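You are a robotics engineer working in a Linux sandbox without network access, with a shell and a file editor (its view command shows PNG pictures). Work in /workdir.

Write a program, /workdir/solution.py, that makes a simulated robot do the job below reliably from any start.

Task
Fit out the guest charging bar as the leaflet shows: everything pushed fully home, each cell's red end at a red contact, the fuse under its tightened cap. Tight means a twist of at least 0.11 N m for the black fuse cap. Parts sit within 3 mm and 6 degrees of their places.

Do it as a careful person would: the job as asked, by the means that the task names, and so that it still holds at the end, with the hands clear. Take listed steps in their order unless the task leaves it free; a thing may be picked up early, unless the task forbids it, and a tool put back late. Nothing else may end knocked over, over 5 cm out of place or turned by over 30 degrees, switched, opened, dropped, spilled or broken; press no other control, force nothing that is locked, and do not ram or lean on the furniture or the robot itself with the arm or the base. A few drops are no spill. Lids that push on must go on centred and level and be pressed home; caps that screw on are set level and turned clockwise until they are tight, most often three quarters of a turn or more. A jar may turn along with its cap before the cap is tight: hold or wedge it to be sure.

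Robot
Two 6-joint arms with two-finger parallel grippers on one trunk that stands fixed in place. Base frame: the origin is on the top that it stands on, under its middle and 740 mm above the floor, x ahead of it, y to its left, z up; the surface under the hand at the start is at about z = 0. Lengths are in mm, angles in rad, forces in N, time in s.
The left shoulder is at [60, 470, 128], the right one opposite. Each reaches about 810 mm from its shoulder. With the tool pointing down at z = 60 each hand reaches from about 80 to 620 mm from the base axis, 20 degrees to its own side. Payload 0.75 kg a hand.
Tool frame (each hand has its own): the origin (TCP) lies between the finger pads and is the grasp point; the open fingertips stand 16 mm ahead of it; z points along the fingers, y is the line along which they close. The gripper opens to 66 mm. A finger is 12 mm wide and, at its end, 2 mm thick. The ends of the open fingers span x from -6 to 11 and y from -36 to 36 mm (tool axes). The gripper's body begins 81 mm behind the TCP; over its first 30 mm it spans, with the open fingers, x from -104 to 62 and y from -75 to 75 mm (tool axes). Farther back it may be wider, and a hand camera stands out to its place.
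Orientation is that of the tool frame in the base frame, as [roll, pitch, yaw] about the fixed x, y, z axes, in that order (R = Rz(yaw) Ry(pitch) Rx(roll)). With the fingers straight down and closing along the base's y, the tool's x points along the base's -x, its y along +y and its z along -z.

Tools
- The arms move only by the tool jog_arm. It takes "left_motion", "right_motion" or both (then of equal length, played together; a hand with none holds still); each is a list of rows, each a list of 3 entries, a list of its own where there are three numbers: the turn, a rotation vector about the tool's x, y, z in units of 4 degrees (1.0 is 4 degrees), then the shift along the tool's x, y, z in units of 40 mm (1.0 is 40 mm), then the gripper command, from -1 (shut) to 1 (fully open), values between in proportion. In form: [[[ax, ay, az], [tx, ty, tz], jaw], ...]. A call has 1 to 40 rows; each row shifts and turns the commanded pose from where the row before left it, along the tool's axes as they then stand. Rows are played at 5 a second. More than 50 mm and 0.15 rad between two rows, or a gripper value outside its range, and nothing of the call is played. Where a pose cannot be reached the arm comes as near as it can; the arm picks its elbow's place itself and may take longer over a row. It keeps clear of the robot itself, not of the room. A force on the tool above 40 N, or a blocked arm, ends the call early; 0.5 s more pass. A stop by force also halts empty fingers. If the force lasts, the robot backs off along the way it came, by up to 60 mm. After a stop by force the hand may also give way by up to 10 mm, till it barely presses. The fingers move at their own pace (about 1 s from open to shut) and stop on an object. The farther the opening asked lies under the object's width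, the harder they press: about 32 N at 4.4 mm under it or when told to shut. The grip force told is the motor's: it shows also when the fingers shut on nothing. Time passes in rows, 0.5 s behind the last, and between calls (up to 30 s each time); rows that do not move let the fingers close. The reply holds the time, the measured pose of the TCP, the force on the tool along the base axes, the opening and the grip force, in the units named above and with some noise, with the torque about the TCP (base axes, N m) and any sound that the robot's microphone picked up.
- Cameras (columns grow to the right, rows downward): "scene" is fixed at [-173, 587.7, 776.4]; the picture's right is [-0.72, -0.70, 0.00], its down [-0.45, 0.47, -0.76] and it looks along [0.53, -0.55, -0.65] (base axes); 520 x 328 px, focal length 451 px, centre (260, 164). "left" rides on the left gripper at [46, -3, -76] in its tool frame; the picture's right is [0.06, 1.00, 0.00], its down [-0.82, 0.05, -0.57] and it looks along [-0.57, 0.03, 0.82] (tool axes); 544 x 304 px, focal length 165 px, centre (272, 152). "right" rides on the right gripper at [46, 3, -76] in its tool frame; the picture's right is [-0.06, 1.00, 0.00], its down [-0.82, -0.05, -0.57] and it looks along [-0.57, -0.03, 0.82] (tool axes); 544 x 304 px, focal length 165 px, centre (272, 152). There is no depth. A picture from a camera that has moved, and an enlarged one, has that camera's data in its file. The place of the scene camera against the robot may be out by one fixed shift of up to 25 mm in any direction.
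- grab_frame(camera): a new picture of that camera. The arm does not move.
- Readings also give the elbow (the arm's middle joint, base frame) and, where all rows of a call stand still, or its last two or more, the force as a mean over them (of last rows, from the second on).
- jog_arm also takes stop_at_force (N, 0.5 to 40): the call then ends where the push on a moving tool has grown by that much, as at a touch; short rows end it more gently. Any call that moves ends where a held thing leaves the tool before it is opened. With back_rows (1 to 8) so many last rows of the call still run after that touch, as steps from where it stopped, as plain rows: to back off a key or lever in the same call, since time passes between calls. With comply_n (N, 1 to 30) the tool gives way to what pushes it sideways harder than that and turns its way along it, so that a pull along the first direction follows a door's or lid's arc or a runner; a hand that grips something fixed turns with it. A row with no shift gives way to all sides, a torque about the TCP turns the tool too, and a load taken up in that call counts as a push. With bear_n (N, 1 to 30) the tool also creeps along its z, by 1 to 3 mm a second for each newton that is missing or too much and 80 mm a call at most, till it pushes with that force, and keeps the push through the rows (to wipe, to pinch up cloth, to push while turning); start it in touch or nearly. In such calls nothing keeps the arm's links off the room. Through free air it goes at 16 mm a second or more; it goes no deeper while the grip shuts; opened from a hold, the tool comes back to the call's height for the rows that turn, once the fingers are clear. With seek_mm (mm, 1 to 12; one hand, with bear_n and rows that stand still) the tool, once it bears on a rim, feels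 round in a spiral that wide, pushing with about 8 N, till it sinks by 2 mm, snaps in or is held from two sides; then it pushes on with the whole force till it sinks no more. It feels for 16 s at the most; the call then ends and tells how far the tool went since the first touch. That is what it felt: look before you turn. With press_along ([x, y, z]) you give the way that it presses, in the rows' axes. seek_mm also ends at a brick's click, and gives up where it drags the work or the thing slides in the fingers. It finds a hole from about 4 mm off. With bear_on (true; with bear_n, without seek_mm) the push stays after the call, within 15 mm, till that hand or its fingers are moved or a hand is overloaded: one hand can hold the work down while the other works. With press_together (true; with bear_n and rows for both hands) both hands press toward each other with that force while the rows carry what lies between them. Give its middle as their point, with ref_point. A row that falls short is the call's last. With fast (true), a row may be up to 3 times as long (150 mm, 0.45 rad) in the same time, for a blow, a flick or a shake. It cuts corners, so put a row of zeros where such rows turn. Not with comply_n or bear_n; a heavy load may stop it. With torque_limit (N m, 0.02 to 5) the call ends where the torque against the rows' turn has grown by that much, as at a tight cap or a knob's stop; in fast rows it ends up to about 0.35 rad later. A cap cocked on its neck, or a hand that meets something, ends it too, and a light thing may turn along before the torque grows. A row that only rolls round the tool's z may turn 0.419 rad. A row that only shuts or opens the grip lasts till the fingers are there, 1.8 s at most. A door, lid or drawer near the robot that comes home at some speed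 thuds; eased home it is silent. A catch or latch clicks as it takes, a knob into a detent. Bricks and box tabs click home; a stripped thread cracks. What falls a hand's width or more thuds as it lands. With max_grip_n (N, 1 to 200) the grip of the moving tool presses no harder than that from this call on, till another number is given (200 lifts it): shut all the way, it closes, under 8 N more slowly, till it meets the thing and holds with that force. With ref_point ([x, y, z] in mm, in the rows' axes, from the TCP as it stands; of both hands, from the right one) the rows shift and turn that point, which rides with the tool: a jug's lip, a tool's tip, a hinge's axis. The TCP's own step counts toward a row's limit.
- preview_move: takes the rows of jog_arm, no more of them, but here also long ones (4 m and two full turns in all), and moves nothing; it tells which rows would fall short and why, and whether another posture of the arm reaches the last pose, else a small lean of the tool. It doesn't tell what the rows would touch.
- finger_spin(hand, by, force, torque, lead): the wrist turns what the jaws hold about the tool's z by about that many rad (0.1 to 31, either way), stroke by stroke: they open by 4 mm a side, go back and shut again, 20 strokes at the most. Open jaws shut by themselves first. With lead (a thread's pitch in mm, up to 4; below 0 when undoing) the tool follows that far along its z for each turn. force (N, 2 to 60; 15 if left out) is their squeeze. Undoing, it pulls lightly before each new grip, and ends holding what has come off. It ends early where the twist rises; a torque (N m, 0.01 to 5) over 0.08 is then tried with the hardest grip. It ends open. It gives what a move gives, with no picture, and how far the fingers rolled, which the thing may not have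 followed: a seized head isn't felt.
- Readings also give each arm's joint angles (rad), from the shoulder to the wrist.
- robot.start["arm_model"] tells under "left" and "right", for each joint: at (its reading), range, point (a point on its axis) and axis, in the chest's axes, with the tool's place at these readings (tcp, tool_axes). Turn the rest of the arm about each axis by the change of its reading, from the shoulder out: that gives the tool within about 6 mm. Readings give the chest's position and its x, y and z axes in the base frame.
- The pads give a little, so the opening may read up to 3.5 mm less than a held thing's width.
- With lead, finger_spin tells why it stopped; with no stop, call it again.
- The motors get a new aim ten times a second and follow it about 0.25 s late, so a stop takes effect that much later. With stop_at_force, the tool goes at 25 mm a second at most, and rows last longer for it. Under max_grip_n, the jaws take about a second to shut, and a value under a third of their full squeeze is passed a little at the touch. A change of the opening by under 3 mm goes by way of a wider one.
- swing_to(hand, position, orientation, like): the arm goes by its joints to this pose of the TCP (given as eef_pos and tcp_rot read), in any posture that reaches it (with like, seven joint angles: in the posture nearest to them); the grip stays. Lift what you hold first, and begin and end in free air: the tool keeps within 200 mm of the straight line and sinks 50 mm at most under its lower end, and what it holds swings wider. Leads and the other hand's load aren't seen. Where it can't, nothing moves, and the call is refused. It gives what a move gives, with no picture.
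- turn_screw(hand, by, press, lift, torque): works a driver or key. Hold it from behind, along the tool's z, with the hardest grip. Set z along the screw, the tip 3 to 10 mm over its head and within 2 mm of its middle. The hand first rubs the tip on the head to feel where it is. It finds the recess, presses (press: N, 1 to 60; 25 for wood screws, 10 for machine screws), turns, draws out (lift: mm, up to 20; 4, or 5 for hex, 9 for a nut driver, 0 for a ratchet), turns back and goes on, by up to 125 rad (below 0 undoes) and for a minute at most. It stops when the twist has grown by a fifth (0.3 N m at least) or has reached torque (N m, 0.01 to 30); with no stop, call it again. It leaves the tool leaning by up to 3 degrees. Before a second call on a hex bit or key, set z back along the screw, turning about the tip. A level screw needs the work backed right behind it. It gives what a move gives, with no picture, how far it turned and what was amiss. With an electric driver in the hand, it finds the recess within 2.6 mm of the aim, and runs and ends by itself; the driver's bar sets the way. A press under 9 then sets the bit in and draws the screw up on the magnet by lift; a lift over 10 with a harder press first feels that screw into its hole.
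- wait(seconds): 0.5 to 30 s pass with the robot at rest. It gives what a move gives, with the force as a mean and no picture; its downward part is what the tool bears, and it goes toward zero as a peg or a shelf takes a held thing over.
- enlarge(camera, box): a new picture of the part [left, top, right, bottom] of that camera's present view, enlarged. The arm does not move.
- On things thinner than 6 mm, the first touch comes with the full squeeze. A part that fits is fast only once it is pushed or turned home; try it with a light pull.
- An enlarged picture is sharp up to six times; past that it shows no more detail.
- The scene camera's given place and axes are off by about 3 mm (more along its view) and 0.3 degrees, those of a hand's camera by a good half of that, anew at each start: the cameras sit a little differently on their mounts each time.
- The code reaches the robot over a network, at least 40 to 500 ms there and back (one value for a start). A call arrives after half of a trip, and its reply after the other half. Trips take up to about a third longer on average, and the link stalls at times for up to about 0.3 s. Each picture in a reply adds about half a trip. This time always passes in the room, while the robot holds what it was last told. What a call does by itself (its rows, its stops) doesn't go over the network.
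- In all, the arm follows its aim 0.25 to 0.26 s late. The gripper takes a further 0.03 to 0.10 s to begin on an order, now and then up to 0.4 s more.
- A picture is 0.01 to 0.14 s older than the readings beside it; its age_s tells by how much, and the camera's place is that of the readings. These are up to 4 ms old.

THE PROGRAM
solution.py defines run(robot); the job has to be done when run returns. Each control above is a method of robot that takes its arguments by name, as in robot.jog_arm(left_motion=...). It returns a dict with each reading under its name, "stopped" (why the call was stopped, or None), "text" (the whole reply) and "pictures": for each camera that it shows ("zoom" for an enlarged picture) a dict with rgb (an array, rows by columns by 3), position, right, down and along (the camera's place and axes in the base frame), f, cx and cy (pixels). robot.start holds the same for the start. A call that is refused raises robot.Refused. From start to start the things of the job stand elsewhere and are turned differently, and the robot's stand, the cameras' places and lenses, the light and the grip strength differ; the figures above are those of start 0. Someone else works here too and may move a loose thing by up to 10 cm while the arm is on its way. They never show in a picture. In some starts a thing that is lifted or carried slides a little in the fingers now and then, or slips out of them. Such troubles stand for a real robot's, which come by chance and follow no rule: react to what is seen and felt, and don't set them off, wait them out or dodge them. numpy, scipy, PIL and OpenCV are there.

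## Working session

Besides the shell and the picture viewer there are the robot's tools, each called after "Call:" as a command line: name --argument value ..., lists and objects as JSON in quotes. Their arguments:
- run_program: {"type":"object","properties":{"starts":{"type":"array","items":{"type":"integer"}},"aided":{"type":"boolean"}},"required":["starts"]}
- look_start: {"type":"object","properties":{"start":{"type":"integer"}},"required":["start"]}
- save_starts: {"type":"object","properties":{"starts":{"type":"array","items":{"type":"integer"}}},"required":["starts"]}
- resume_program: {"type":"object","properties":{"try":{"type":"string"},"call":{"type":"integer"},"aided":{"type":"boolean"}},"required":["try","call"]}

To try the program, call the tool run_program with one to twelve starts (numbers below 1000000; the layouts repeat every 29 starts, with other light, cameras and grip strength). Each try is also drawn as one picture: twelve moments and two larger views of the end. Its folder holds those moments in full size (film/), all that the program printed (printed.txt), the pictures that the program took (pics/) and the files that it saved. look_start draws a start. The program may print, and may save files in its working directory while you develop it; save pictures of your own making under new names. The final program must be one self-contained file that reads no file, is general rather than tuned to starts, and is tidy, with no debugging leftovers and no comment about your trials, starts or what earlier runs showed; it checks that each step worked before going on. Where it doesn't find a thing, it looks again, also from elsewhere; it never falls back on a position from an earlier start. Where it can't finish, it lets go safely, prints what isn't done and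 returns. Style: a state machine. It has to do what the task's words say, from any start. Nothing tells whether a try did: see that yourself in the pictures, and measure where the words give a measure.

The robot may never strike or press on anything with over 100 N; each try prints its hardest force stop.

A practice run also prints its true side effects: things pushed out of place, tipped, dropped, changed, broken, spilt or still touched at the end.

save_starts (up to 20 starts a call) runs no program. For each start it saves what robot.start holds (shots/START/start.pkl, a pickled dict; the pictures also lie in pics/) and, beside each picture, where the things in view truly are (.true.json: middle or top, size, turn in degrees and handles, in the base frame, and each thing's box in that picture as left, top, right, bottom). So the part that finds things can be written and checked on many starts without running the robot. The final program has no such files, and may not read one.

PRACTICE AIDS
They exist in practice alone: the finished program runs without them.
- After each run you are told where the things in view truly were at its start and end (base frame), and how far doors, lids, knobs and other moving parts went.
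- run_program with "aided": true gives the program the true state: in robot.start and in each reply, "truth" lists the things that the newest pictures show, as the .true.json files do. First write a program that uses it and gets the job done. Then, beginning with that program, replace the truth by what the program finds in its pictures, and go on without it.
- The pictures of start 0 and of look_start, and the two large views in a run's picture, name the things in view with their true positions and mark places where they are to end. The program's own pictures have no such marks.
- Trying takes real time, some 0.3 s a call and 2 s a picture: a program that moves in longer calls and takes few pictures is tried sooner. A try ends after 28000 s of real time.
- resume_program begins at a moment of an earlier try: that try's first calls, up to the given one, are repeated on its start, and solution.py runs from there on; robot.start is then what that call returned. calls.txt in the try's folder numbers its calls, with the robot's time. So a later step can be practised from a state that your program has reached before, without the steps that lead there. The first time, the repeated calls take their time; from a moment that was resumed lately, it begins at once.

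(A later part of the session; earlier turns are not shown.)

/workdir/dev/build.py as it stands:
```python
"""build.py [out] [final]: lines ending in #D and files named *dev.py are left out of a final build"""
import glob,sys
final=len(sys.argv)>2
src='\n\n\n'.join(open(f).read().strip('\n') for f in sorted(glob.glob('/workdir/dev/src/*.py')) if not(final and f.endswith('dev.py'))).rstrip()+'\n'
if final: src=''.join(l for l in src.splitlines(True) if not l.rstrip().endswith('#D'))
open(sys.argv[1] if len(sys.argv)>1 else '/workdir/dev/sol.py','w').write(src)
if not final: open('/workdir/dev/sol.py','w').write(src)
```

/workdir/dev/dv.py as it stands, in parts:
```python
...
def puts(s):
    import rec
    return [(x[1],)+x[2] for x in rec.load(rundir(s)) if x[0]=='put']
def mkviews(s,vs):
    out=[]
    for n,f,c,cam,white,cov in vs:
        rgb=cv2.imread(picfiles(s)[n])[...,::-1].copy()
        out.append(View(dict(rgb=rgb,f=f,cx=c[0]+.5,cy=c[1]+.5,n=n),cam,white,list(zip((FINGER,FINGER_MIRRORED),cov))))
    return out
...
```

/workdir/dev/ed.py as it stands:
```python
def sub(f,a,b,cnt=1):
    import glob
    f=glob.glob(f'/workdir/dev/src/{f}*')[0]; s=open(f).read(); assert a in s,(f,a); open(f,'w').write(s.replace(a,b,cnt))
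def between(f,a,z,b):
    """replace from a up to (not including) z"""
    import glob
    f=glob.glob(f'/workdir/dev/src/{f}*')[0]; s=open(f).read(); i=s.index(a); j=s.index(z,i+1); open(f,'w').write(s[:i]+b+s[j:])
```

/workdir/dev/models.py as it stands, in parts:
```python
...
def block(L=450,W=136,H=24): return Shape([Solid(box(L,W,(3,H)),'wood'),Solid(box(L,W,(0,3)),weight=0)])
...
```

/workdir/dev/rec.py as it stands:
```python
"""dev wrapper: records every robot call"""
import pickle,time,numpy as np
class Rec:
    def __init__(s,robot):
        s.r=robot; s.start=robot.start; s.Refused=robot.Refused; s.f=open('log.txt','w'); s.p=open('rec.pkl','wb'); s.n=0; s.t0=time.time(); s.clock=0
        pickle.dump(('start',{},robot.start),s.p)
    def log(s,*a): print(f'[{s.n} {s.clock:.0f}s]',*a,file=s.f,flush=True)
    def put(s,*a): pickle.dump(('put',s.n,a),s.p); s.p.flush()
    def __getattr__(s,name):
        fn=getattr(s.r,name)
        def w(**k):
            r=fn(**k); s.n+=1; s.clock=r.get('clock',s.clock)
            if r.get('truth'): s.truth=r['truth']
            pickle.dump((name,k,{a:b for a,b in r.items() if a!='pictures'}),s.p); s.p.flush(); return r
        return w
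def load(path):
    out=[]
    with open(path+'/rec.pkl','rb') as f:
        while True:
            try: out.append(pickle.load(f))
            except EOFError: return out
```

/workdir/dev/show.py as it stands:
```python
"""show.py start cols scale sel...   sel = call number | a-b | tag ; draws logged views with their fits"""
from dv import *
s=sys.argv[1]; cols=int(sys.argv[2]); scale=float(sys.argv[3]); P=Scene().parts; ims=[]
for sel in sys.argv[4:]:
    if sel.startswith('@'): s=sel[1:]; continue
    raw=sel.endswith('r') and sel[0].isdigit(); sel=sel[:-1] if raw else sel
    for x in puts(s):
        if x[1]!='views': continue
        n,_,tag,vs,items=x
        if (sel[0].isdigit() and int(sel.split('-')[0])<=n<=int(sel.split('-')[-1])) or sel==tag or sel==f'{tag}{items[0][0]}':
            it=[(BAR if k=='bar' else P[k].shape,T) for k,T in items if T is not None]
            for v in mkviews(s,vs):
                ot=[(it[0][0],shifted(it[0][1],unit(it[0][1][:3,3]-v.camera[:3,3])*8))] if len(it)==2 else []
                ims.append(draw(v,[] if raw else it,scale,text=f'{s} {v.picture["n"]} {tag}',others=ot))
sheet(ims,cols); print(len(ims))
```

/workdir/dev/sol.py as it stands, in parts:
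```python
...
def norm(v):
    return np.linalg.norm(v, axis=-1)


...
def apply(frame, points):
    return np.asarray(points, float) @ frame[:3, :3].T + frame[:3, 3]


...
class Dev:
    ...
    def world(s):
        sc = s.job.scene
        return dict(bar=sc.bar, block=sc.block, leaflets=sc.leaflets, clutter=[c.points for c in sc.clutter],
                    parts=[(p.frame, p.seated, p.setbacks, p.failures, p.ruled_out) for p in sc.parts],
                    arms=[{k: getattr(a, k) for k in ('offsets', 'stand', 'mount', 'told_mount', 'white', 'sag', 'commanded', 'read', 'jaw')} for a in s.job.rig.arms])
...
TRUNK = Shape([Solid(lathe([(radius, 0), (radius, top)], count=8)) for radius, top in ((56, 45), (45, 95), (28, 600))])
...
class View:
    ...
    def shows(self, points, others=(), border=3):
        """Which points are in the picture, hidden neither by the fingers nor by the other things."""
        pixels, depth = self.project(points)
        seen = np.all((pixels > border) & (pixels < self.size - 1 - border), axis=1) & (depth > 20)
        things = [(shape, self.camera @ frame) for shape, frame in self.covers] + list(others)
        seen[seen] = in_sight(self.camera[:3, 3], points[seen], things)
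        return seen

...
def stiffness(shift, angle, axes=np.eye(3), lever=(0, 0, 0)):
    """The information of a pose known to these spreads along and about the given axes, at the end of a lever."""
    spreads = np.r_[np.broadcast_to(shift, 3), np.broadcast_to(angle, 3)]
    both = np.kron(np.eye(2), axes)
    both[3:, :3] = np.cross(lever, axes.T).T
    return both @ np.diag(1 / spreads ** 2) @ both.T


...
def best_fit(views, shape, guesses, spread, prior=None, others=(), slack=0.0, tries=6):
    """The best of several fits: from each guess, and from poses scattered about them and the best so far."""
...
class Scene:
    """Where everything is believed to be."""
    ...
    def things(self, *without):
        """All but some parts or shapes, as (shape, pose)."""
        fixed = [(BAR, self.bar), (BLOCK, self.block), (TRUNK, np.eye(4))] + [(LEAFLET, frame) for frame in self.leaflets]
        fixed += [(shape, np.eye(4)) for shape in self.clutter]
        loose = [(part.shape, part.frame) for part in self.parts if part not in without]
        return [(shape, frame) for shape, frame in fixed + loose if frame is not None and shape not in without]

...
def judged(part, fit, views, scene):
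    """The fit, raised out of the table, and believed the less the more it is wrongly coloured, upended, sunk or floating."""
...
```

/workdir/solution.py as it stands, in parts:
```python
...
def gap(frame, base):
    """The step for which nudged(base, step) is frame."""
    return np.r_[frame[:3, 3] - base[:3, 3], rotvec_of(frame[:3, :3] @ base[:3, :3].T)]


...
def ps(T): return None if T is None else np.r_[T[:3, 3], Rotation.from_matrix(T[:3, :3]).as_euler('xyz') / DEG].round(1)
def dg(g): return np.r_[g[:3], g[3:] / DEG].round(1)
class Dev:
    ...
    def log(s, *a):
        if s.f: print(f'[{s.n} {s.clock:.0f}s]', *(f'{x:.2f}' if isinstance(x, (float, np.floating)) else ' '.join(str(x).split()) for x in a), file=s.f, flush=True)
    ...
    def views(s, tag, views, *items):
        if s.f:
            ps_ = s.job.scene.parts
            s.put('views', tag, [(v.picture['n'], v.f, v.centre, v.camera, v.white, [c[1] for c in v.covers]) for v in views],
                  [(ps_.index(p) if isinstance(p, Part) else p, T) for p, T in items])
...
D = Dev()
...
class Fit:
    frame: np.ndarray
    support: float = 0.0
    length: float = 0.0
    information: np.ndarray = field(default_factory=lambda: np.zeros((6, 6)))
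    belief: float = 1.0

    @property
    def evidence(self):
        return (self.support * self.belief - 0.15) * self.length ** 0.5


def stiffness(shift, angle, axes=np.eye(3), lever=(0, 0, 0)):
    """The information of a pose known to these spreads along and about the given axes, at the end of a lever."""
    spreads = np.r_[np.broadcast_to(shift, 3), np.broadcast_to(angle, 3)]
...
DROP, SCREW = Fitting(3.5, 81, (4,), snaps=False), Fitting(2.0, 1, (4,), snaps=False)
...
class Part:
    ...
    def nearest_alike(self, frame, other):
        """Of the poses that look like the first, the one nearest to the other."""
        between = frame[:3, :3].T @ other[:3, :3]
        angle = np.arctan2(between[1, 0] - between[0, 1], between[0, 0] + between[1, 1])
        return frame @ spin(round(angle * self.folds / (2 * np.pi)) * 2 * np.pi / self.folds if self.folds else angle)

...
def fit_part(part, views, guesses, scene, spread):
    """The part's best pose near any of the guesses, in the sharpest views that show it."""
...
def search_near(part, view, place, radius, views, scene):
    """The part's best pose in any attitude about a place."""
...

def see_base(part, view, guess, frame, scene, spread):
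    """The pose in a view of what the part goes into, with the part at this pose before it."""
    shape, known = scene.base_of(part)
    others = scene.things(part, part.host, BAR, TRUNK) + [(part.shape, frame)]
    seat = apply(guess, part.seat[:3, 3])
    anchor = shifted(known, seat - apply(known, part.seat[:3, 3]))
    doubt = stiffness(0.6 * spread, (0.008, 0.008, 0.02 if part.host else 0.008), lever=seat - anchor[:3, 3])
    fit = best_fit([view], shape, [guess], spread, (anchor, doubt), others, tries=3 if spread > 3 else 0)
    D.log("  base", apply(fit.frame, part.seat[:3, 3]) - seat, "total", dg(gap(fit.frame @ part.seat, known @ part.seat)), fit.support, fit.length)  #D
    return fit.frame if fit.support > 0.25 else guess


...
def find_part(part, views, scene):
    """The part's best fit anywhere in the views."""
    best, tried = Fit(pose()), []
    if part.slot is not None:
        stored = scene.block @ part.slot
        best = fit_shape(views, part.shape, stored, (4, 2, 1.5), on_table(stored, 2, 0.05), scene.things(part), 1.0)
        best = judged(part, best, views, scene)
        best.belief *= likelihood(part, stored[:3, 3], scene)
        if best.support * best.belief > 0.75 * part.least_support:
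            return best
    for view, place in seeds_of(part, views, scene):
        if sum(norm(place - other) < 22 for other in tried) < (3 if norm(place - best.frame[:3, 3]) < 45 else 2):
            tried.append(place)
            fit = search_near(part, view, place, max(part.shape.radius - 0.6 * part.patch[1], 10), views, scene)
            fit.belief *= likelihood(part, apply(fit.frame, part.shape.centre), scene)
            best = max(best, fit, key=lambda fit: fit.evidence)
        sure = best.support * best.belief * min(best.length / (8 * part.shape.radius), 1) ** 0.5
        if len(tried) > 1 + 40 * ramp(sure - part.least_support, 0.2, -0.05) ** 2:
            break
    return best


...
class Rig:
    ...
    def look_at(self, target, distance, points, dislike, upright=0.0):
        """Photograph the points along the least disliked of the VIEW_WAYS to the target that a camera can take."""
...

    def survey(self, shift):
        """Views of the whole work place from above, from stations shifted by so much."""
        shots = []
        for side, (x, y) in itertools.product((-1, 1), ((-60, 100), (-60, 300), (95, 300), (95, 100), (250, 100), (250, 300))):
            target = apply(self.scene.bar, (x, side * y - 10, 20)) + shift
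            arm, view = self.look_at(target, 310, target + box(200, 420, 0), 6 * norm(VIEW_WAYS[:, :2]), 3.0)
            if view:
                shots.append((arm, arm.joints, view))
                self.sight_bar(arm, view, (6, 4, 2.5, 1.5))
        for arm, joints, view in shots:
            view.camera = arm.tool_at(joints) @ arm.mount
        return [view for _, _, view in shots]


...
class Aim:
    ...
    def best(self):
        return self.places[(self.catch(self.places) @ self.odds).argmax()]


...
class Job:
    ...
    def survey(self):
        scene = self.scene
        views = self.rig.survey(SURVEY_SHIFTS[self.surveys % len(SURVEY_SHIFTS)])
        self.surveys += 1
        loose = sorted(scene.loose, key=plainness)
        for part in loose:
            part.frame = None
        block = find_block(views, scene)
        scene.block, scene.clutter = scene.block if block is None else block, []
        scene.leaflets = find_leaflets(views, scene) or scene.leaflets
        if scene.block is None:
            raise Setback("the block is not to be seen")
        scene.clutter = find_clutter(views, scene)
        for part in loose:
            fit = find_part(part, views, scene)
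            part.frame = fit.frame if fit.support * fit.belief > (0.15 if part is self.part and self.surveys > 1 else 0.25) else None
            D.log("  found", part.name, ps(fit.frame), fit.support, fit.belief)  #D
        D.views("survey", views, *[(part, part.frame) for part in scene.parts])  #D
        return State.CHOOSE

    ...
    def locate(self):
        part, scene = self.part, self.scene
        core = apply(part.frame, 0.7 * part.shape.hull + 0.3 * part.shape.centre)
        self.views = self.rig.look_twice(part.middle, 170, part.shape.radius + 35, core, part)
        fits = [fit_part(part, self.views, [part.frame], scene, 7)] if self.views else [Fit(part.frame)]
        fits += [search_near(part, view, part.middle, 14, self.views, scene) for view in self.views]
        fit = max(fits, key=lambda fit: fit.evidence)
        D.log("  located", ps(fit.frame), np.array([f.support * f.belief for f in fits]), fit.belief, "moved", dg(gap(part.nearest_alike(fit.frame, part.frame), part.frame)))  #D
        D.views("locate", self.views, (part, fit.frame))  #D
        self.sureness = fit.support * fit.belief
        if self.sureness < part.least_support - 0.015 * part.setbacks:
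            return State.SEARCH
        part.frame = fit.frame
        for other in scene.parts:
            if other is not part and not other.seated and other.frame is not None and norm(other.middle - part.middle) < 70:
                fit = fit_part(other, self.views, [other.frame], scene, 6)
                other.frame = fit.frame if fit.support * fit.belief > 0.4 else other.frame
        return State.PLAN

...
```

```bash
cd /workdir/dev; awk '/== LOCATE fuse/{f=1} /== LOCATE green/{f=0} f' ../runs/032_start332/log.txt | grep -v "== \(CHOOSE\|PLAN\|APPROACH\|RECOVER\)\|twist\|base" | cut -c1-190 | head -90; python3 show.py 032_start332 3 1.0 47 @032_start305 47 @029_start331 47;  grep -h "found fuse \[" ../runs/0[123]*/log.txt | awk '{ if ($0 !~ /-?0\. +-?0\. /) print }' | head -20
```

```text
[42 72s] == LOCATE fuse cpu 25
[47 105s] located [ 429.1 -290. 12.5 -0. 0. 174.9] [0.36 0.41 0.37] 1.00 moved [-2.6 -0.8 8.9 -0. 0. -0. ]
[47 105s] leg right w 6.30 tilt -0.00 tool [ 429.3 -287.2 52. -180. 0. -95.1] goal [ 283.9 -317.8 29. 0. 0. 0.5] True
[50 112s] near [-0.4 -1. -0.2 -0.8 0.4 0. ] 0.39 0.40 30.16 1.00
[52 114s] near [ 0.2 -0.1 0.1 -0.6 -0. 0. ] 0.38 0.41 33.61 1.00
[52 114s] == GRIP fuse cpu 27
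[53 116s] miss 18 [ 0.16 -1.18 -0.58] [1.9, 0.4, 3.8]
[54 117s] miss 0 [-0.11 0.08 -0.01] [1.7, 1.5, 4.7]
[55 120s] opening 5.40 of 6.30 miss [-0.22 0.58 1.81] 9.20
[56 121s] opening 4.90 of 6.30 miss [-0.33 0.58 1.81] 26.20
[56 121s] == CARRY fuse cpu 27
[59 129s] slid [-0.6 -0.6 3.6 1.4 -3.9 0.1] 2.29
[59 129s] in hand [-0.6 -0.6 3.6 1.4 -3.9 0.1] 0.53 34.76
[59 129s] offset [ 0.5 1.74 43.81] [-4.5 1.7 -0. ]
[59 129s] room 7.02 leeway 0.41 support 0.53
[59 129s] == INSERT fuse cpu 28
[61 132s] in hand [ 0.2 0. -0.4 -0.1 -0. 0. ] 0.55 33.74
[61 132s] offset [ 1.6 0.08 27.31] [ 0.1 -0.4 -0. ]
[65 139s] peck [0. 0.] [ 1.2 1.5 23.09] [ 0.42 1.95 13.93] IN [-0.8, 0.6, 22.8]
[67 140s] slid [-3.7 0.8 -0.4 -1.3 -4.8 -0.1] -5.93
[67 140s] in hand [-3.7 0.8 -0.4 -1.3 -4.8 -0.1] 0.38 25.84
[67 140s] offset [-0.99 -8.44 20.19] [-5.5 -0.5 -0. ]
[70 146s] peck [0. 0.] [-0.26 -0.1 20.77] [-1.14 0.41 9.97] IN [0.3, 1.5, 6.2]
[70 146s] == PRESS fuse cpu 29
[71 148s] press 4 [-1.7 0.88 3.24] [-0.2 0.5 0. ] [3.2, 1.3, 5.7]
[72 150s] press 4 [-1.74 1.11 -0.99] [-0.3 0.6 0. ] [3.0, 1.6, 7.3]
[73 151s] eased [-1.73 1.28 -1.08] [-0.1, 1.6, -0.3]
[73 151s] == RELEASE fuse cpu 29
[75 155s] == CHECK fuse cpu 29
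[77 158s] check fuse [ 0.2 -0.2 -0.3 0.6 0.4 -0. ] 0.62 41.97 1.00 of 2.00
[77 158s] == LOCATE fuse cap cpu 29
[81 165s] located [ 224.8 -288.4 0.7 0. 0. -86.3] [0.51 0.26 0.54] 1.00 moved [ 1.5 -2.2 -1.6 0. -0. 0. ]
[81 165s] leg right w 24 tilt -0.00 tool [ 224.8 -288.4 26.7 180. 0. -176.3] goal [ 283.9 -317.8 40. 0. 0. -179.5] True
[84 171s] near [-1.6 1.4 -0.4 -0.5 -0.7 -0.6] 0.50 0.48 126.02 1.00
[86 174s] near [-0.2 -0.1 0.1 0.3 0. -0.1] 0.48 0.42 131.20 1.00
[86 174s] == GRIP fuse cap cpu 31
[87 176s] miss 18 [-0.91 -0.15 0.07] [-0.2, 1.0, 5.8]
[89 179s] miss 0 [-0.4 -0.56 -0.26] [6.8, 7.5, -3.1]
[90 181s] opening 22.70 of 24 miss [-0.59 -0.64 -0.28] 7.40
[91 182s] opening 22.10 of 24 miss [-0.49 -0.54 -0.38] 25.30
[91 182s] == CARRY fuse cap cpu 31
[94 188s] slid [ 0.5 0. 0.7 0.1 -0.2 -0. ] 1.00
[94 188s] in hand [ 0.5 0. 0.7 0.1 -0.1 -0. ] 0.50 108.94
[94 188s] offset [-2.41 1.9 39.37] [ 0.1 -0.2 0. ]
[94 188s] room 5.09 leeway 0.46 support 0.50
[94 188s] == INSERT fuse cap cpu 32
[96 192s] in hand [ 0. 0. -0.2 -0.1 -0.1 -0.1] 0.50 104.79
[96 192s] offset [ 0.57 0.01 16.67] [ 0.2 -0.1 -0. ]
[100 198s] peck [0. 0.] [ 0.34 -0.83 9.74] [ 1.56 -0.04 6.7 ] out [0.0, -1.8, 24.0]
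[102 199s] slid [ 0. -0.3 -0.9 1.2 1. 0.1] 1.18
[102 199s] in hand [ 0. -0.3 -0.9 1.2 1. 0.1] 0.47 104.35
[102 199s] offset [-0.2 -1.68 15.66] [1. 1.1 0. ]
[106 206s] peck [0. 0.44] [-0.4 0.92 9.6 ] [0.73 2.55 6.27] out [-0.1, 2.0, 23.7]
[107 208s] peck [0. 0.44] [-0.4 0.92 9.6 ] [1.12 2.93 5.19] IN [-4.9, 0.1, 24.5]
[108 208s] slid [-1.3 -0.1 -2.5 0.5 -2.7 -0.1] 1.61
[108 208s] in hand [-1.3 -0.1 -2.5 0.5 -2.7 -0.1] 0.48 104.71
[108 208s] offset [2.08 0.28 7.85] [-1.8 -0.3 -0. ]
[110 211s] in hand [ 0. 0.1 -0.4 -0.1 -0.1 -0.2] 0.47 107.92
[110 211s] offset [ 0.26 -1.41 15.28] [-0.3 -0. -0. ]
[114 217s] peck [-0.22 -0.66] [-1.3 -1.1 8.62] [-0.12 -0.56 6.48] out [-2.6, -2.1, 22.1]
[115 218s] peck [-0.22 -0.66] [-1.3 -1.1 8.62] [0.66 0.39 4.54] IN [-5.2, -3.2, 23.9]
[116 218s] in hand [-0.6 0.1 -3. -0.1 -0. 0.4] 0.46 102.57
[116 218s] offset [ 2.02 -1.43 7.77] [ 0.6 -0.9 -0. ]
[118 220s] in hand [ 0.1 0. -0.5 -0.3 -0.2 -0.1] 0.50 107.72
[118 220s] offset [ 1.26 -0.84 15.7 ] [-0.1 -0.5 0. ]
[122 226s] peck [0.22 0.66] [ 0.5 0.23 10.53] [0.04 1.89 5.58] IN [-2.4, -0.2, 22.8]
[123 226s] in hand [-0.4 -0. -1.6 0.2 -0.4 -0.1] 0.48 107.32
[123 226s] offset [1.04 0.19 7.55] [ 0.2 -0.1 0. ]
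[125 228s] in hand [-0. 0.1 -0.3 -0.4 -0.3 0.3] 0.48 108.64
[125 228s] offset [ 0.01 -1.08 15.23] [-0.3 -0.3 0. ]
[129 234s] peck [ 0. -1.32] [-0.4 -1.29 9.87] [ 0.26 -0.84 6.19] out [-2.9, -2.7, 22.1]
[130 236s] peck [ 0. -1.32] [-0.4 -1.29 9.87] [ 0.26 -0.4 3.51] IN [-2.1, -2.2, 20.9]
[131 236s] slid [-0. -0. -4.8 0.8 2.9 0.1] 2.68
[131 236s] in hand [-0. -0. -4.8 0.8 2.9 0.1] 0.49 104.43
[131 236s] offset [ 1.32 -1.96 8.3 ] [3.3 0.2 0. ]
[133 239s] in hand [-0.4 0.1 0.6 0. 0.2 -0.1] 0.49 115.48
[133 239s] offset [ 0.21 -2.15 14.85] [-0. -0.1 0. ]
[135 243s] peck [-0.88 0.44] [-0.48 0.7 10.97] [0.3 2.21 5.22] IN [-1.0, 2.1, 18.7]
[136 243s] slid [-0.3 -0.1 -1.8 1.6 -5.7 0.1] 1.85
[136 243s] in hand [-0.3 -0.1 -1.8 1.6 -5.7 0.1] 0.48 115.67
[136 243s] offset [1.24 0.69 7.54] [-5.1 0.9 -0. ]
[138 246s] slid [ 0. 0.1 -0.4 -0.1 -0.9 -0.1] 1.10
[138 246s] in hand [-0.1 0.1 -0.1 -0.2 -0.1 -0.4] 0.41 114.94
[138 246s] offset [ 2.08 -1.14 16.22] [-0.1 -0.3 -0. ]
[140 250s] peck [0.22 1.98] [ 0.55 1.82 11.13] [1.01 2.75 5.57] IN [-3.6, -3.4, 17.4]
[141 250s] slid [-0.2 0.1 -1.8 0.9 -3.3 0.4] 1.40
[141 250s] in hand [-0.2 0.1 -1.8 0.9 -3.3 0.4] 0.42 123.18
[141 250s] offset [2.19 1.2 7.67] [-2.7 0.3 -0. ]
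[143 253s] slid [ 0.1 0. -0.3 0. -0. -0.1] 0.98
[143 253s] in hand [ 0.1 0. -0.3 0.2 -0. -0.2] 0.42 118.87
6
[42 65s] found fuse [ 439.9 -166.1 2.4 0.1 -0. -2.1] 0.53 1.00
[42 63s] found fuse [ 426. -192.2 3.9 -0.1 -0. 1.5] 0.52 1.00
[44 68s] found fuse [ 375.8 -296.2 3.6 0.1 -0. -1.6] 0.34 1.00
[42 64s] found fuse [ 424. -197.3 4. -0.1 -0. 0.1] 0.41 1.00
[42 63s] found fuse [ 436.7 -191.7 2.9 -0.1 -0. 0.4] 0.49 1.00
[42 79s] found fuse [ 422.3 -298.1 3.5 0.1 -0. -0.7] 0.50 1.00
[42 73s] found fuse [ 428.1 -145. 3.4 -0.1 -0. 0.2] 0.47 1.00
[42 67s] found fuse [ 378.6 -244. 3.1 -0.1 0. -0.1] 0.47 1.00
[42 66s] found fuse [ 428.4 -145.1 4. -0.1 -0. -0.1] 0.45 1.00
[42 65s] found fuse [ 375.6 -245.7 3.9 0.1 -0. -0.3] 0.51 1.00
[42 65s] found fuse [ 432.2 -292.6 4.1 0. -0.1 0.2] 0.47 1.00
[44 77s] found fuse [ 375.7 -296.4 3.3 0.1 -0. -0.7] 0.38 1.00
[44 72s] found fuse [ 376.3 -296.6 3. 0.1 -0. -0.5] 0.44 1.00
[42 76s] found fuse [ 379.2 -194.5 3.5 -0.1 -0. 0.2] 0.48 1.00
[42 72s] found fuse [ 436.8 -191.5 3.5 -0.1 -0. 0.3] 0.49 1.00
[42 74s] found fuse [ 421.5 -297.8 3.3 0.1 -0. -0.6] 0.43 1.00
[42 71s] found fuse [ 379.2 -243.9 3.4 -0.1 0. -0.1] 0.51 1.00
[44 78s] found fuse [ 376.1 -296.7 3.3 0.1 -0. -0.6] 0.37 1.00
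[42 74s] found fuse [ 378.4 -243.1 3.2 -0.1 0. -0.1] 0.50 1.00
[42 67s] found fuse [ 378.7 -243.3 3.3 -0.1 0. 0.1] 0.47 1.00
```

View /tmp/m.jpg

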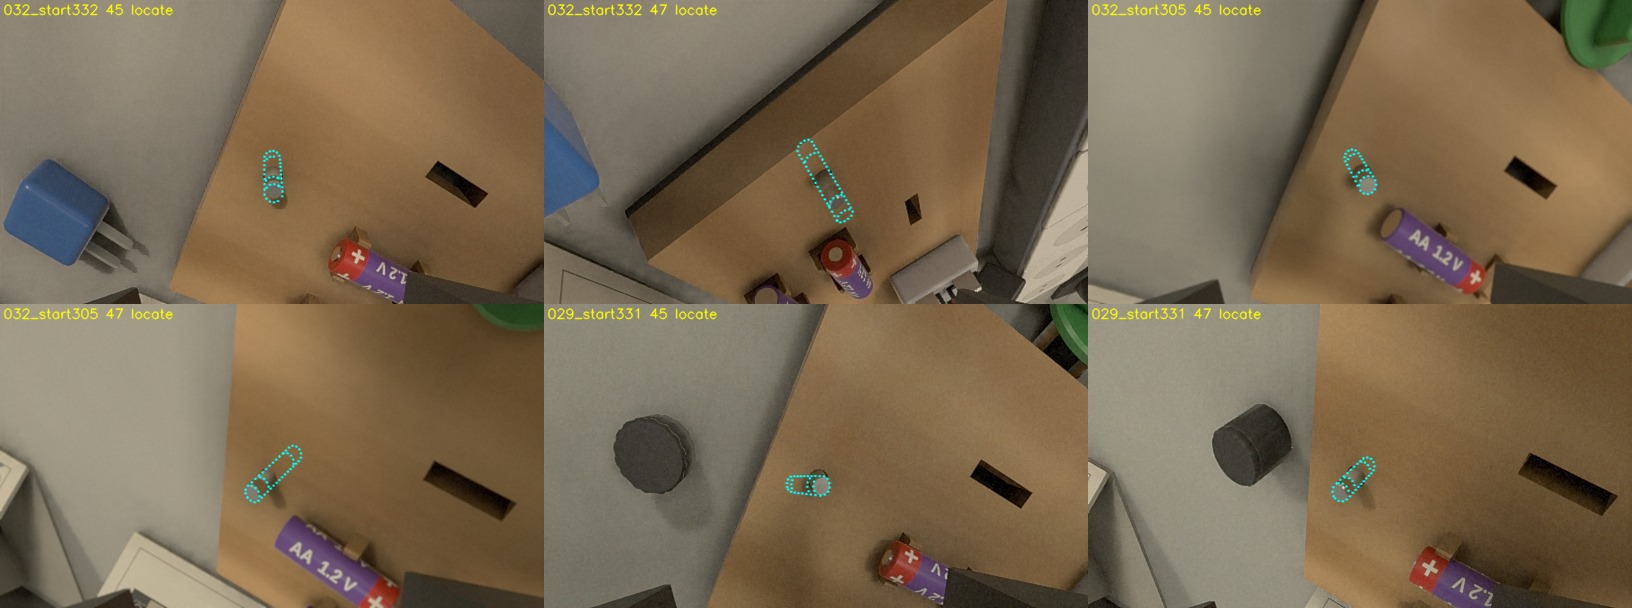

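```bash
cd /workdir/dev; awk '/== LOCATE fuse/{f=1} /== LOCATE green/{f=0} f' ../runs/032_start332/log.txt | grep -v "== \(CHOOSE\|PLAN\|APPROACH\|RECOVER\)\|twist\|base\|slid\|in hand" | cut -c1-170 | sed -n 64,130p; grep "base" ../runs/032_start332/log.txt | sed -n 4,12p;  grep "base" ../runs/032_start332/log.txt | sed -n 26,36p; python3 show.py 032_start332 3 1.0 94 96 108 116 136
```

```text
[145 257s] peck [-1.1 -0.22] [-1.4 -0.58 11.2 ] [0.24 0.32 5.82] IN [-4.3, -3.5, 21.6]
[146 257s] offset [ 1.46 -1.4 7.45] [ 3.2 -0.4 -0. ]
[148 260s] offset [ 0.64 -1.75 14.14] [-0. -0. -0.]
[150 264s] peck [-0.88 1.76] [-0.72 1.67 10.88] [0.63 3.51 6.05] out [-0.5, -1.0, 20.8]
[151 266s] peck [-0.88 1.76] [-0.72 1.67 10.88] [0.65 3.92 5.76] IN [-5.0, -3.7, 32.4]
[152 266s] offset [1.57 2.47 7.42] [-5.6 -0.6 -0. ]
[154 269s] offset [ 1.48 0.72 17.8 ] [ 0.1 -0.5 0. ]
[157 275s] peck [-0.22 -2.2 ] [-0.25 -1.81 10.96] [ 0.69 -1.45 7.19] out [-3.2, -4.3, 34.2]
[159 276s] offset [ 1.37 -1.6 16.31] [ 0.3 -0.5 0. ]
[161 281s] STOPPED stopped in row 6 (right hand): the force on the tool passed its limit at 42 N (the readings are from after the stop); the commanded pose is now the mea
[161 281s] SETBACK stopped in row 6 (right hand): the force on the tool passed its limit at 42 N (the readings are from after the stop); the commanded pose is now the mea
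[165 289s] == LOCATE fuse cap cpu 45
[169 293s] located [ 286. -320.8 46. 20.5 -19.1 31.4] [0.41 0.61 0.61] 1.00 moved [ 1.1 1.2 -4.1 27.2 -4.8 -0. ]
[169 293s] leg right w 24 tilt -0.00 tool [ 283.9 -332.7 69.1 159.7 -19.3 128.4] goal [ 283.9 -317.8 40. 0. 0. 0.5] True
[172 300s] near [-0.2 0.5 -0.9 -1.1 0.4 1. ] 0.52 0.39 125.83 1.00
[174 303s] near [-0.7 -0.1 0.5 -2.9 -1.4 -0.5] 0.46 0.41 127.19 1.00
[174 303s] == GRIP fuse cap cpu 47
[175 305s] miss 18 [-0.4 0.09 0.02] [1.4, -1.2, 5.6]
[176 306s] miss 0 [-0.06 -0.28 -0.3 ] [0.2, 0.1, 5.5]
[177 309s] opening 22.70 of 24 miss [ 0.6 -0.56 1.41] 6.70
[178 310s] opening 22.10 of 24 miss [ 0.59 -0.56 1.31] 24.60
[178 310s] == CARRY fuse cap cpu 47
[181 314s] offset [-0.47 3.55 39.38] [ 3.1 -0.8 -0. ]
[181 314s] room 3.32 leeway 0.48 support 0.50
[181 314s] == INSERT fuse cap cpu 48
[183 318s] offset [ 2.41 -0.76 14.93] [ 0. 0.3 -0. ]
[185 321s] peck [0. 0.] [ 0.22 0.18 10.8 ] [ 0.49 -0.22 5.82] IN [1.0, -0.2, 23.9]
[186 321s] offset [ 1.32 -1.09 7.3 ] [4. 1.7 0. ]
[188 324s] offset [-0.07 -2.2 14.32] [-0.2 0.2 -0. ]
[191 329s] peck [-0.22 -0.44] [-0.05 -0.14 10.81] [0.83 0.41 5.64] IN [-1.0, -0.1, 23.3]
[192 329s] offset [ 1.84 -1.37 7.8 ] [ 0.5 -0.4 0. ]
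[194 331s] offset [ 1.23 -1.8 14.34] [ 0.2 -0.4 0. ]
[196 335s] peck [0. 1.1] [-0.27 1.13 11.54] [0.91 1.41 7.36] out [-4.5, -0.5, 23.1]
[198 336s] offset [ 0.6 -2.06 14.65] [-0.1 0.1 -0. ]
[201 341s] peck [-0.22 -1.32] [ 0.31 -1.54 10.54] [ 0.92 -1.14 5.46] IN [-0.7, -0.6, 23.0]
[202 341s] offset [ 2.19 -2.53 7.69] [ 1.7 -0.4 0. ]
[204 344s] offset [ 0.24 -2.53 15.06] [-0.3 0.4 -0. ]
[208 350s] peck [-0.88 0. ] [-1.13 0.14 11.17] [-1.4 1.27 2.87] IN [-1.2, 2.5, 16.5]
[209 350s] offset [-0.14 0.02 4.34] [-1. -0.7 -0. ]
[209 350s] == PRESS fuse cap cpu 52
[210 353s] press 4 [-1.4 1.56 3.63] [-0.9 -0.7 -0. ] [-1.5, 2.1, 16.6]
[211 354s] eased [-1.4 1.67 3.63] [-0.2, -0.7, 1.1]
[211 354s] == TIGHTEN fuse cap cpu 52
[218 372s] shut [ 1.58 -2.09 1.36] 22.40 -0.01 [2.3, 1.6, 12.4]
[219 385s] stroke [ 1.65 -2.38 2.75] 1.96 0.05 22.40
[225 401s] shut [-0.79 -2.42 -0.14] 23.00 -0.03 [1.8, 0.9, 10.2]
[226 414s] stroke [ 1.39 -4.6 3.56] 2.15 0.10 22.40
[232 430s] shut [ 0.11 -2.82 0.06] 22.70 0.03 [0.6, -1.1, 12.5]
[233 441s] stroke [ 1.57 -3.39 2.46] 2.15 0.14 22.40
[239 457s] shut [-0.62 -2.81 -0.35] 22.70 0.00 [-0.1, -0.3, 12.1]
[240 466s] STOPPED stopped in row 30 (right hand): the torque grew by the amount asked; the commanded pose is now the measured one
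[240 466s] stroke [ 2.55 -3.08 2.68] 1.18 -0.13 22.40
[248 477s] == CHECK fuse cap cpu 52
[250 480s] check fuse cap [ 1.1 0.1 -0.7 -0. 0.6 0. ] 0.59 135.60 1.00 of 2.00
[77 158s] base [-1.72 -2.84 0.08] total [-1.7 -2.8 0.1 -0.6 -0.1 0.3] 0.69 1188.80
[94 188s] base [ 1.13 -3.13 0.42] total [ 1.1 -3.1 0.4 -0. -0. -0. ] 0.94 140.80
[96 192s] base [-0.22 0.12 0.05] total [ 0.9 -3. 0.5 0. -0. -0. ] 0.95 94.40
[102 199s] base [ 0.2 0.1 -0.12] total [ 1.1 -2.9 0.3 0. -0. -0. ] 0.95 94.40
[108 208s] base [ 0.2 -0.15 0.32] total [ 1.3 -3.1 0.7 0. -0. -0. ] 0.96 96.00
[110 211s] base [ 0.04 0.25 -0.34] total [ 1.3 -2.8 0.3 -0. -0. -0. ] 0.96 96.00
[116 218s] base [-0.28 0. 0.34] total [ 1.1 -2.8 0.7 0. 0. -0. ] 0.95 96.00
[118 220s] base [-0.05 0.02 -0.22] total [ 1. -2.8 0.4 -0. -0. -0. ] 0.95 94.40
[123 226s] base [ 0.16 -0.09 0. ] total [ 1.2 -2.9 0.4 0. -0. -0.1] 0.96 94.40
[183 318s] base [ 0.05 -0.03 -0.02] total [ 1.3 -3.1 0.5 -0. -0. -0. ] 0.96 96.00
[186 321s] base [-0.12 0.15 -0.1 ] total [ 1.1 -2.9 0.4 -0. -0. -0. ] 0.96 94.40
[188 324s] base [ 0.05 -0.08 0.15] total [ 1.2 -3. 0.5 0. -0. -0. ] 0.95 105.60
[192 329s] base [-0.03 0.01 -0. ] total [ 1.2 -3. 0.5 0. -0. -0. ] 0.96 96.00
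[194 331s] base [-0.07 0.15 0.05] total [ 1.1 -2.9 0.6 0. -0. -0. ] 0.95 104.00
[198 336s] base [ 0.1 0.01 -0.09] total [ 1.2 -2.9 0.5 0. -0. -0. ] 0.92 112.00
[202 341s] base [-0.16 -0.16 0.15] total [ 1. -3. 0.6 0. -0. -0.1] 0.96 96.00
[204 344s] base [ 0.2 -0.01 -0.03] total [ 1.2 -3. 0.6 0. -0.1 -0. ] 0.92 121.60
[209 350s] base [ 0.07 -0.09 0.23] total [ 1.3 -3.1 0.9 0. -0. -0.1] 0.96 94.40
[250 480s] base [ 0.08 -0.08 1.34] total [ 0.1 -0.1 1.3 0.6 -0.3 0.2] 0.86 339.20
[267 520s] base [0.39 0.29 1.45] total [ 0.4 0.3 1.4 -0.3 -0.3 -0.1] 0.81 638.40
5
```

View /tmp/m.jpg

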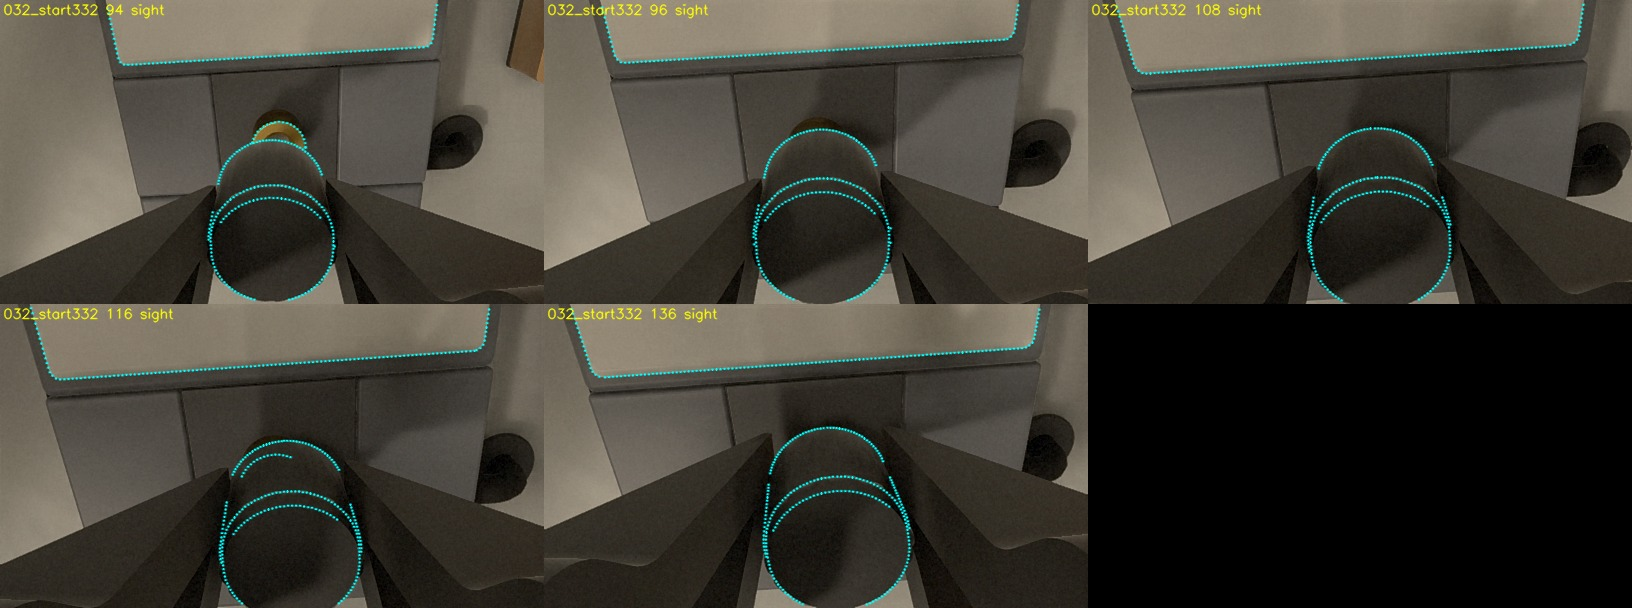

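```bash
cd /workdir/dev; cat > t_slot.py <<'E'
from dv import *
import rec
def stored(part,views,scene,spread,slack):
    slot=scene.block@part.slot
    return judged(part,best_fit(views,part.shape,[slot],spread,(slot,stiffness((spread/2,spread/2,spread/4),0.003)),scene.things(part,TRUNK),slack),views,scene)
P=Scene().parts
for s in sys.argv[1:]:
    s=os.path.basename(s); X=puts(s); done=0
    for x in X:
        if x[1]=='views' and x[2]=='locate' and len(x[3])==2 and x[4][0][0] in(0,1,2,4):
            k,T=x[4][0]; W=[y for y in X if y[1]=='state' and y[0]<x[0]][-1][4]
            sc=Scene.__new__(Scene); sc.parts=P; sc.bar,sc.block,sc.leaflets,sc.clutter=W['bar'],W['block'],W['leaflets'],[]
            for p,w in zip(P,W['parts']): p.frame=w[0]
            top=apply(sc.block@P[0].slot,[(0,0,30)])
            if norm(apply(T,P[k].shape.centre)-top[0])>80: continue
            V=mkviews(s,x[3])
            if not all(v.shows(top,border=15)[0] for v in V): continue
            out=[]
            for slack in (1.0,2.5):
                f=stored(P[0],V,sc,6,slack); out+=[f.support,f.belief,f.lopsided,*(f.frame-sc.block@P[0].slot)[:3,3]]
            print(s,x[0],'FULL ' if k==0 else 'empty',np.array(out),flush=True)
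    puts.cache_clear()
E
time (python3 t_slot.py ../runs/032_* > /tmp/a.txt &  python3 t_slot.py ../runs/029_* > /tmp/b.txt; wait); cat /tmp/a.txt /tmp/b.txt | sort -k3,3 -s
```

```text
032_start301 47 FULL  [ 0.49  1.    0.12  0.97  0.03 -0.15  0.5   1.    0.14  0.86  0.11 -0.12]
032_start302 47 FULL  [ 0.58  1.    0.09 -0.1  -0.26 -0.12  0.6   1.    0.09 -0.04 -0.39 -0.43]
032_start304 47 FULL  [ 0.5   1.    0.2  -0.13 -0.88  0.88  0.53  1.    0.21  0.49 -1.22  0.3 ]
032_start305 47 FULL  [ 0.48  0.93  0.31 -1.35 -1.1   0.01  0.49  0.92  0.32 -1.16 -1.21 -0.18]
032_start307 47 FULL  [ 0.54  1.    0.25 -0.37  0.77  0.4   0.55  1.    0.22  0.25  0.49 -0.02]
032_start308 47 FULL  [ 0.52  1.    0.15 -0.55  0.9   0.09  0.53  1.    0.14 -0.55  0.95  0.05]
032_start310 48 FULL  [ 0.5   1.    0.21  1.25 -0.66  1.15  0.53  1.    0.24  1.72 -0.68  0.94]
032_start311 47 FULL  [ 0.51  1.    0.24  0.12 -0.21  1.15  0.56  1.    0.22  0.78 -0.63  0.45]
032_start314 47 FULL  [ 0.43  1.    0.23 -1.08 -0.8   0.03  0.44  1.    0.24 -1.04 -0.91 -0.16]
032_start316 46 FULL  [ 0.59  1.    0.14 -0.22 -0.63  0.94  0.57  1.    0.19  0.59 -1.09  0.65]
032_start317 46 FULL  [ 0.54  1.    0.2  -0.87 -0.35 -0.1   0.55  1.    0.21 -0.5  -0.57 -0.28]
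032_start317 54 FULL  [ 0.55  1.    0.22 -1.08 -1.19  0.56  0.59  1.    0.14 -1.42 -1.02 -0.18]
032_start317 67 FULL  [ 0.52  1.    0.21  0.09 -1.38  0.5   0.55  1.    0.15  0.72 -1.21 -0.18]
032_start317 81 FULL  [ 0.53  1.    0.16  0.23 -1.36  0.57  0.56  1.    0.11  0.81 -1.2  -0.13]
032_start317 94 FULL  [ 0.51  1.    0.24 -0.08 -1.36  0.73  0.55  1.    0.11  1.05 -0.98 -0.23]
032_start317 105 FULL  [ 0.56  1.    0.22 -1.23 -1.19  0.76  0.58  1.    0.22 -1.52 -0.53  0.33]
032_start317 119 FULL  [ 0.48  1.    0.16 -1.13  0.33  1.72  0.47  1.    0.18 -1.16  1.32  1.37]
032_start317 135 FULL  [ 0.42  1.    0.15 -1.67 -1.53  0.26  0.5   1.    0.15 -1.35 -1.38 -0.77]
032_start317 145 FULL  [ 0.45  1.    0.11 -1.62  0.83  0.02  0.46  1.    0.1  -1.54  0.72  0.12]
032_start317 158 FULL  [ 0.51  1.    0.19 -0.66 -0.8   1.57  0.57  1.    0.18 -0.23  0.14  1.24]
032_start317 176 FULL  [ 0.44  1.    0.14 -1.55  1.23  0.54  0.4   1.    0.16 -1.17  0.58 -0.11]
032_start317 183 FULL  [ 0.45  1.    0.13 -1.24  0.45  1.83  0.5   1.    0.13 -1.23  1.6   1.43]
032_start332 47 FULL  [ 0.5   1.    0.19 -3.04  0.65  2.12  0.5   1.    0.13 -3.08  1.63  1.48]
029_start300 47 FULL  [ 0.56  1.    0.19  0.5  -0.35 -0.46  0.56  1.    0.19  0.52 -0.37 -0.46]
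029_start303 47 FULL  [ 0.52  1.    0.14 -0.92 -0.47  0.93  0.54  1.    0.13 -0.93  0.25  0.53]
029_start306 47 FULL  [ 0.52  1.    0.2  -0.58  0.06  0.9   0.56  1.    0.19  0.13 -0.37  0.24]
029_start309 47 FULL  [ 0.47  1.    0.17 -0.12  0.71  1.06  0.47  1.    0.16 -0.12  1.23  0.75]
029_start312 46 FULL  [ 0.53  1.    0.18  0.34 -0.44  0.7   0.55  1.    0.19  0.94 -0.8   0.44]
029_start313 47 FULL  [ 0.51  1.    0.18  1.26 -0.01  1.04  0.53  1.    0.18  1.25  0.6   0.7 ]
029_start315 47 FULL  [ 0.48  1.    0.22 -0.66 -1.01  2.13  0.52  1.    0.23  0.52 -1.69  1.01]
029_start318 47 FULL  [ 0.54  1.    0.18 -0.46  0.72  0.72  0.55  1.    0.16 -0.46  1.07  0.5 ]
029_start324 47 FULL  [ 0.55  1.    0.22  1.97  0.12 -0.1   0.54  1.    0.23  1.84  0.22  0.11]
029_start331 47 FULL  [ 0.61  1.    0.19  0.04 -0.58  1.17  0.61  1.    0.18  0.83 -1.05  0.53]
029_start342 47 FULL  [0.53 1.   0.16 1.4  0.52 1.32 0.56 1.   0.15 1.4  1.14 0.96]
029_start353 47 FULL  [ 0.58  1.    0.19  0.88 -1.31 -0.51  0.58  1.    0.21  0.8  -1.36 -0.34]
032_start307 202 empty [ 0.23  0.79  0.37  0.42  2.66  0.8   0.27  0.68  0.41 -0.84 -0.42 -0.28]
032_start310 233 empty [ 0.28  0.5   0.49 -1.43  0.82 -0.66  0.32  0.67  0.42 -0.71  1.99 -0.2 ]
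029_start312 216 empty [ 0.24  0.79  0.37 -1.66  0.35  0.76  0.27  0.75  0.39  0.34 -0.59  0.39]
029_start318 256 empty [ 0.21  0.32  0.57  1.06 -0.87 -0.07  0.38  0.52  0.48  0.82 -0.78 -0.69]
029_start353 217 empty [ 0.23  0.82  0.36 -0.09  5.78 -0.63  0.28  0.87  0.33 -0.48  3.52 -0.86]
real	0m10.051s
user	0m16.191s
sys	0m0.231s
```

```bash
cd /workdir/dev; python3 - <<'E'
from ed import *
sub('65','''def see_base(''','''def pinpoint(part, views, scene):
    """The part's best fit in close views of its place. The fuse shows little of itself in its slot, so that is tried first."""
    if part.fitting is DROP:
        slot = scene.block @ part.slot
        fit = best_fit(views, part.shape, [slot], 6, (slot, stiffness((3, 3, 1.5), 0.003)), scene.things(part, TRUNK), 2.0)
        if fit.length > 35 and judged(part, fit, views, scene).sureness > part.least_support:
            return fit
    fits = [search_near(part, view, part.middle, 14, views, scene) for view in views]
    return max(fit_part(part, views, [part.frame], scene, 7), *fits, key=lambda fit: fit.evidence)


def see_base(''')
between('80','''        fits = [fit_part(part, self.views, [part.frame], scene, 7)] if''','''        D.views("locate"''','''        fit = pinpoint(part, self.views, scene) if self.views else Fit(part.frame)
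        D.log("  located", ps(fit.frame), np.array([fit.sureness]), fit.belief, fit.length, "moved", dg(gap(part.nearest_alike(fit.frame, part.frame), part.frame)))  #D
''')
sub('30','''    @property
    def evidence(self):
        return (self.support * self.belief - 0.15)''','''    @property
    def sureness(self):
        return self.support * self.belief

    @property
    def evidence(self):
        return (self.sureness - 0.15)''')
sub('80','fit.support * fit.belief','fit.sureness',99)
sub('65','best.support * best.belief','best.sureness',99)
between('75','''    def survey(self, shift):''','''            arm, view = self.look_at(target, 310''','''    def survey(self, shift):
        """Views of the whole work place from above. When shifted for another look, they also take in the foot of the trunk."""
        shots, targets = [], []
        for side in (-1, 1):
            targets += [np.array([50.0, side * 150, 20])] * any(shift)
            targets += [apply(self.scene.bar, (x, side * y - 10, 20)) + shift
                        for x, y in ((-60, 100), (-60, 300), (95, 300), (95, 100), (250, 100), (250, 300))]
        for target in targets:
''')
E
grep -n "support \* \|sureness" src/*.py | cut -c1-170; python3 build.py; python3 build.py /workdir/solution.py; echo "032_start314 488" > resume.txt
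```

```text
src/30_vision.py:164:    def sureness(self):
src/30_vision.py:165:        return self.support * self.belief
src/30_vision.py:169:        return (self.sureness - 0.15) * self.length ** 0.5
src/65_find.py:167:        if fit.length > 35 and judged(part, fit, views, scene).sureness > part.least_support:
src/65_find.py:199:        if best.sureness > 0.75 * part.least_support:
src/65_find.py:207:        sure = best.sureness * min(best.length / (8 * part.shape.radius), 1) ** 0.5
src/80_job.py:40:        self.sureness = 0.0     # how well the last close look showed the part
src/80_job.py:90:            part.frame = fit.frame if fit.sureness > (0.15 if part is self.part and self.surveys > 1 else 0.25) else None
src/80_job.py:108:        D.log("  located", ps(fit.frame), np.array([fit.sureness]), fit.belief, fit.length, "moved", dg(gap(part.nearest_alike(fit.frame, part.frame), p
src/80_job.py:110:        self.sureness = fit.sureness
src/80_job.py:111:        if self.sureness < part.least_support * (1 - 0.02 * part.setbacks):
src/80_job.py:117:                other.frame = fit.frame if fit.sureness > 0.4 else other.frame
src/80_job.py:128:        part.frame = fit.frame if fit.sureness > 0.25 else None
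src/80_job.py:146:            if part.setbacks % 2 and self.sureness < 0.6:
src/80_job.py:455:        if part.setbacks % 4 == 3 and part.frame is not None and not hold and not part.doubts and self.sureness < 0.55:
```

Call:
resume_program --try "032_start314" --call 488

```text
start 314: the program ran to its end; ended at 1434 s after 329 calls; force stops 1, the hardest at 40 N; side effects: none; picture: runs/033_start314/film.png
truly, at the start (base frame, mm): ceramic fuse middle [378.0, -245.0, 20.0], turned 90.0 degrees; white usb charger middle [496.0, 236.0, 13.0], turned -168.0 degrees; black usb charger middle [298.0, 95.0, 32.0], turned 120.0 degrees; red travel adaptor middle [348.0, 0.0, 29.0], turned 90.0 degrees; silver battery charger middle [348.0, -90.0, 34.0], turned 90.0 degrees; green blanking plug middle [457.0, -353.0, 19.0], turned 130.0 degrees; yellow night light middle [468.0, 19.0, 12.0], turned 25.0 degrees; teal mini fan middle [416.0, 35.0, 55.0], turned 90.0 degrees; blue flat-pin charger middle [416.0, -45.0, 31.0], turned 90.0 degrees; purple cell middle [389.0, -185.0, 35.0], turned -90.0 degrees; purple cell middle [427.0, -185.0, 35.0], turned 90.0 degrees; black fuse cap middle [266.0, -361.0, 13.0], turned 144.0 degrees; plug block middle [378.0, -40.0, 18.0], turned -90.0 degrees; charging bar leaflet middle [579.0, -60.0, 133.0], turned -90.0 degrees; yellow disc middle [370.0, -470.0, 13.0], turned -70.0 degrees; thumb screw middle [312.0, 313.0, 19.0], turned 90.0 degrees
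truly, at the end (base frame, mm): ceramic fuse middle [230.0, -272.0, 45.0], turned 89.0 degrees; white usb charger middle [230.0, 144.0, 51.0], turned 90.0 degrees; black usb charger middle [230.0, 56.0, 51.0], turned -90.0 degrees; red travel adaptor middle [230.0, -32.0, 45.0], turned -90.0 degrees; silver battery charger middle [230.0, -120.0, 50.0], turned 90.0 degrees; green blanking plug middle [230.0, -208.0, 40.0], turned 90.0 degrees; yellow night light middle [118.0, 164.0, 11.0], turned -94.0 degrees; teal mini fan middle [230.0, 55.0, 111.0], turned 90.0 degrees; blue flat-pin charger middle [230.0, -32.0, 75.0], turned 90.0 degrees; purple cell middle [242.0, -120.0, 73.0], turned 90.0 degrees; purple cell middle [217.0, -120.0, 73.0], turned 90.0 degrees; black fuse cap middle [230.0, -272.0, 53.0], turned 14.0 degrees; blue disc middle [240.0, -470.0, 16.0], turned -70.0 degrees; battery case middle [245.0, 580.0, 11.0], turned -90.0 degrees; circuit board middle [266.0, 359.0, 24.0], turned -90.0 degrees; yellow fuse middle [316.0, 359.0, 23.0], turned -90.0 degrees
yellow night light, choose: it is not to be seen
yellow night light, set_down: stopped in row 40 (right hand): the held thing left the tool; the commanded pose
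yellow night light, set_down: it slipped out of the fingers
yellow night light, search: it was not where it had been
yellow night light, insert: it does not go in
yellow night light, approach: it is no longer there
yellow night light, press: it has slid off its seat
yellow night light, approach: it is no longer there
yellow night light, approach: it is no longer there
yellow night light, approach: there is no clear way
yellow night light, insert: stopped in row 6 (left hand): the force on the tool passed its limit at 40 N (the 
yellow night light, approach: it is no longer there
Not done: yellow night light
```

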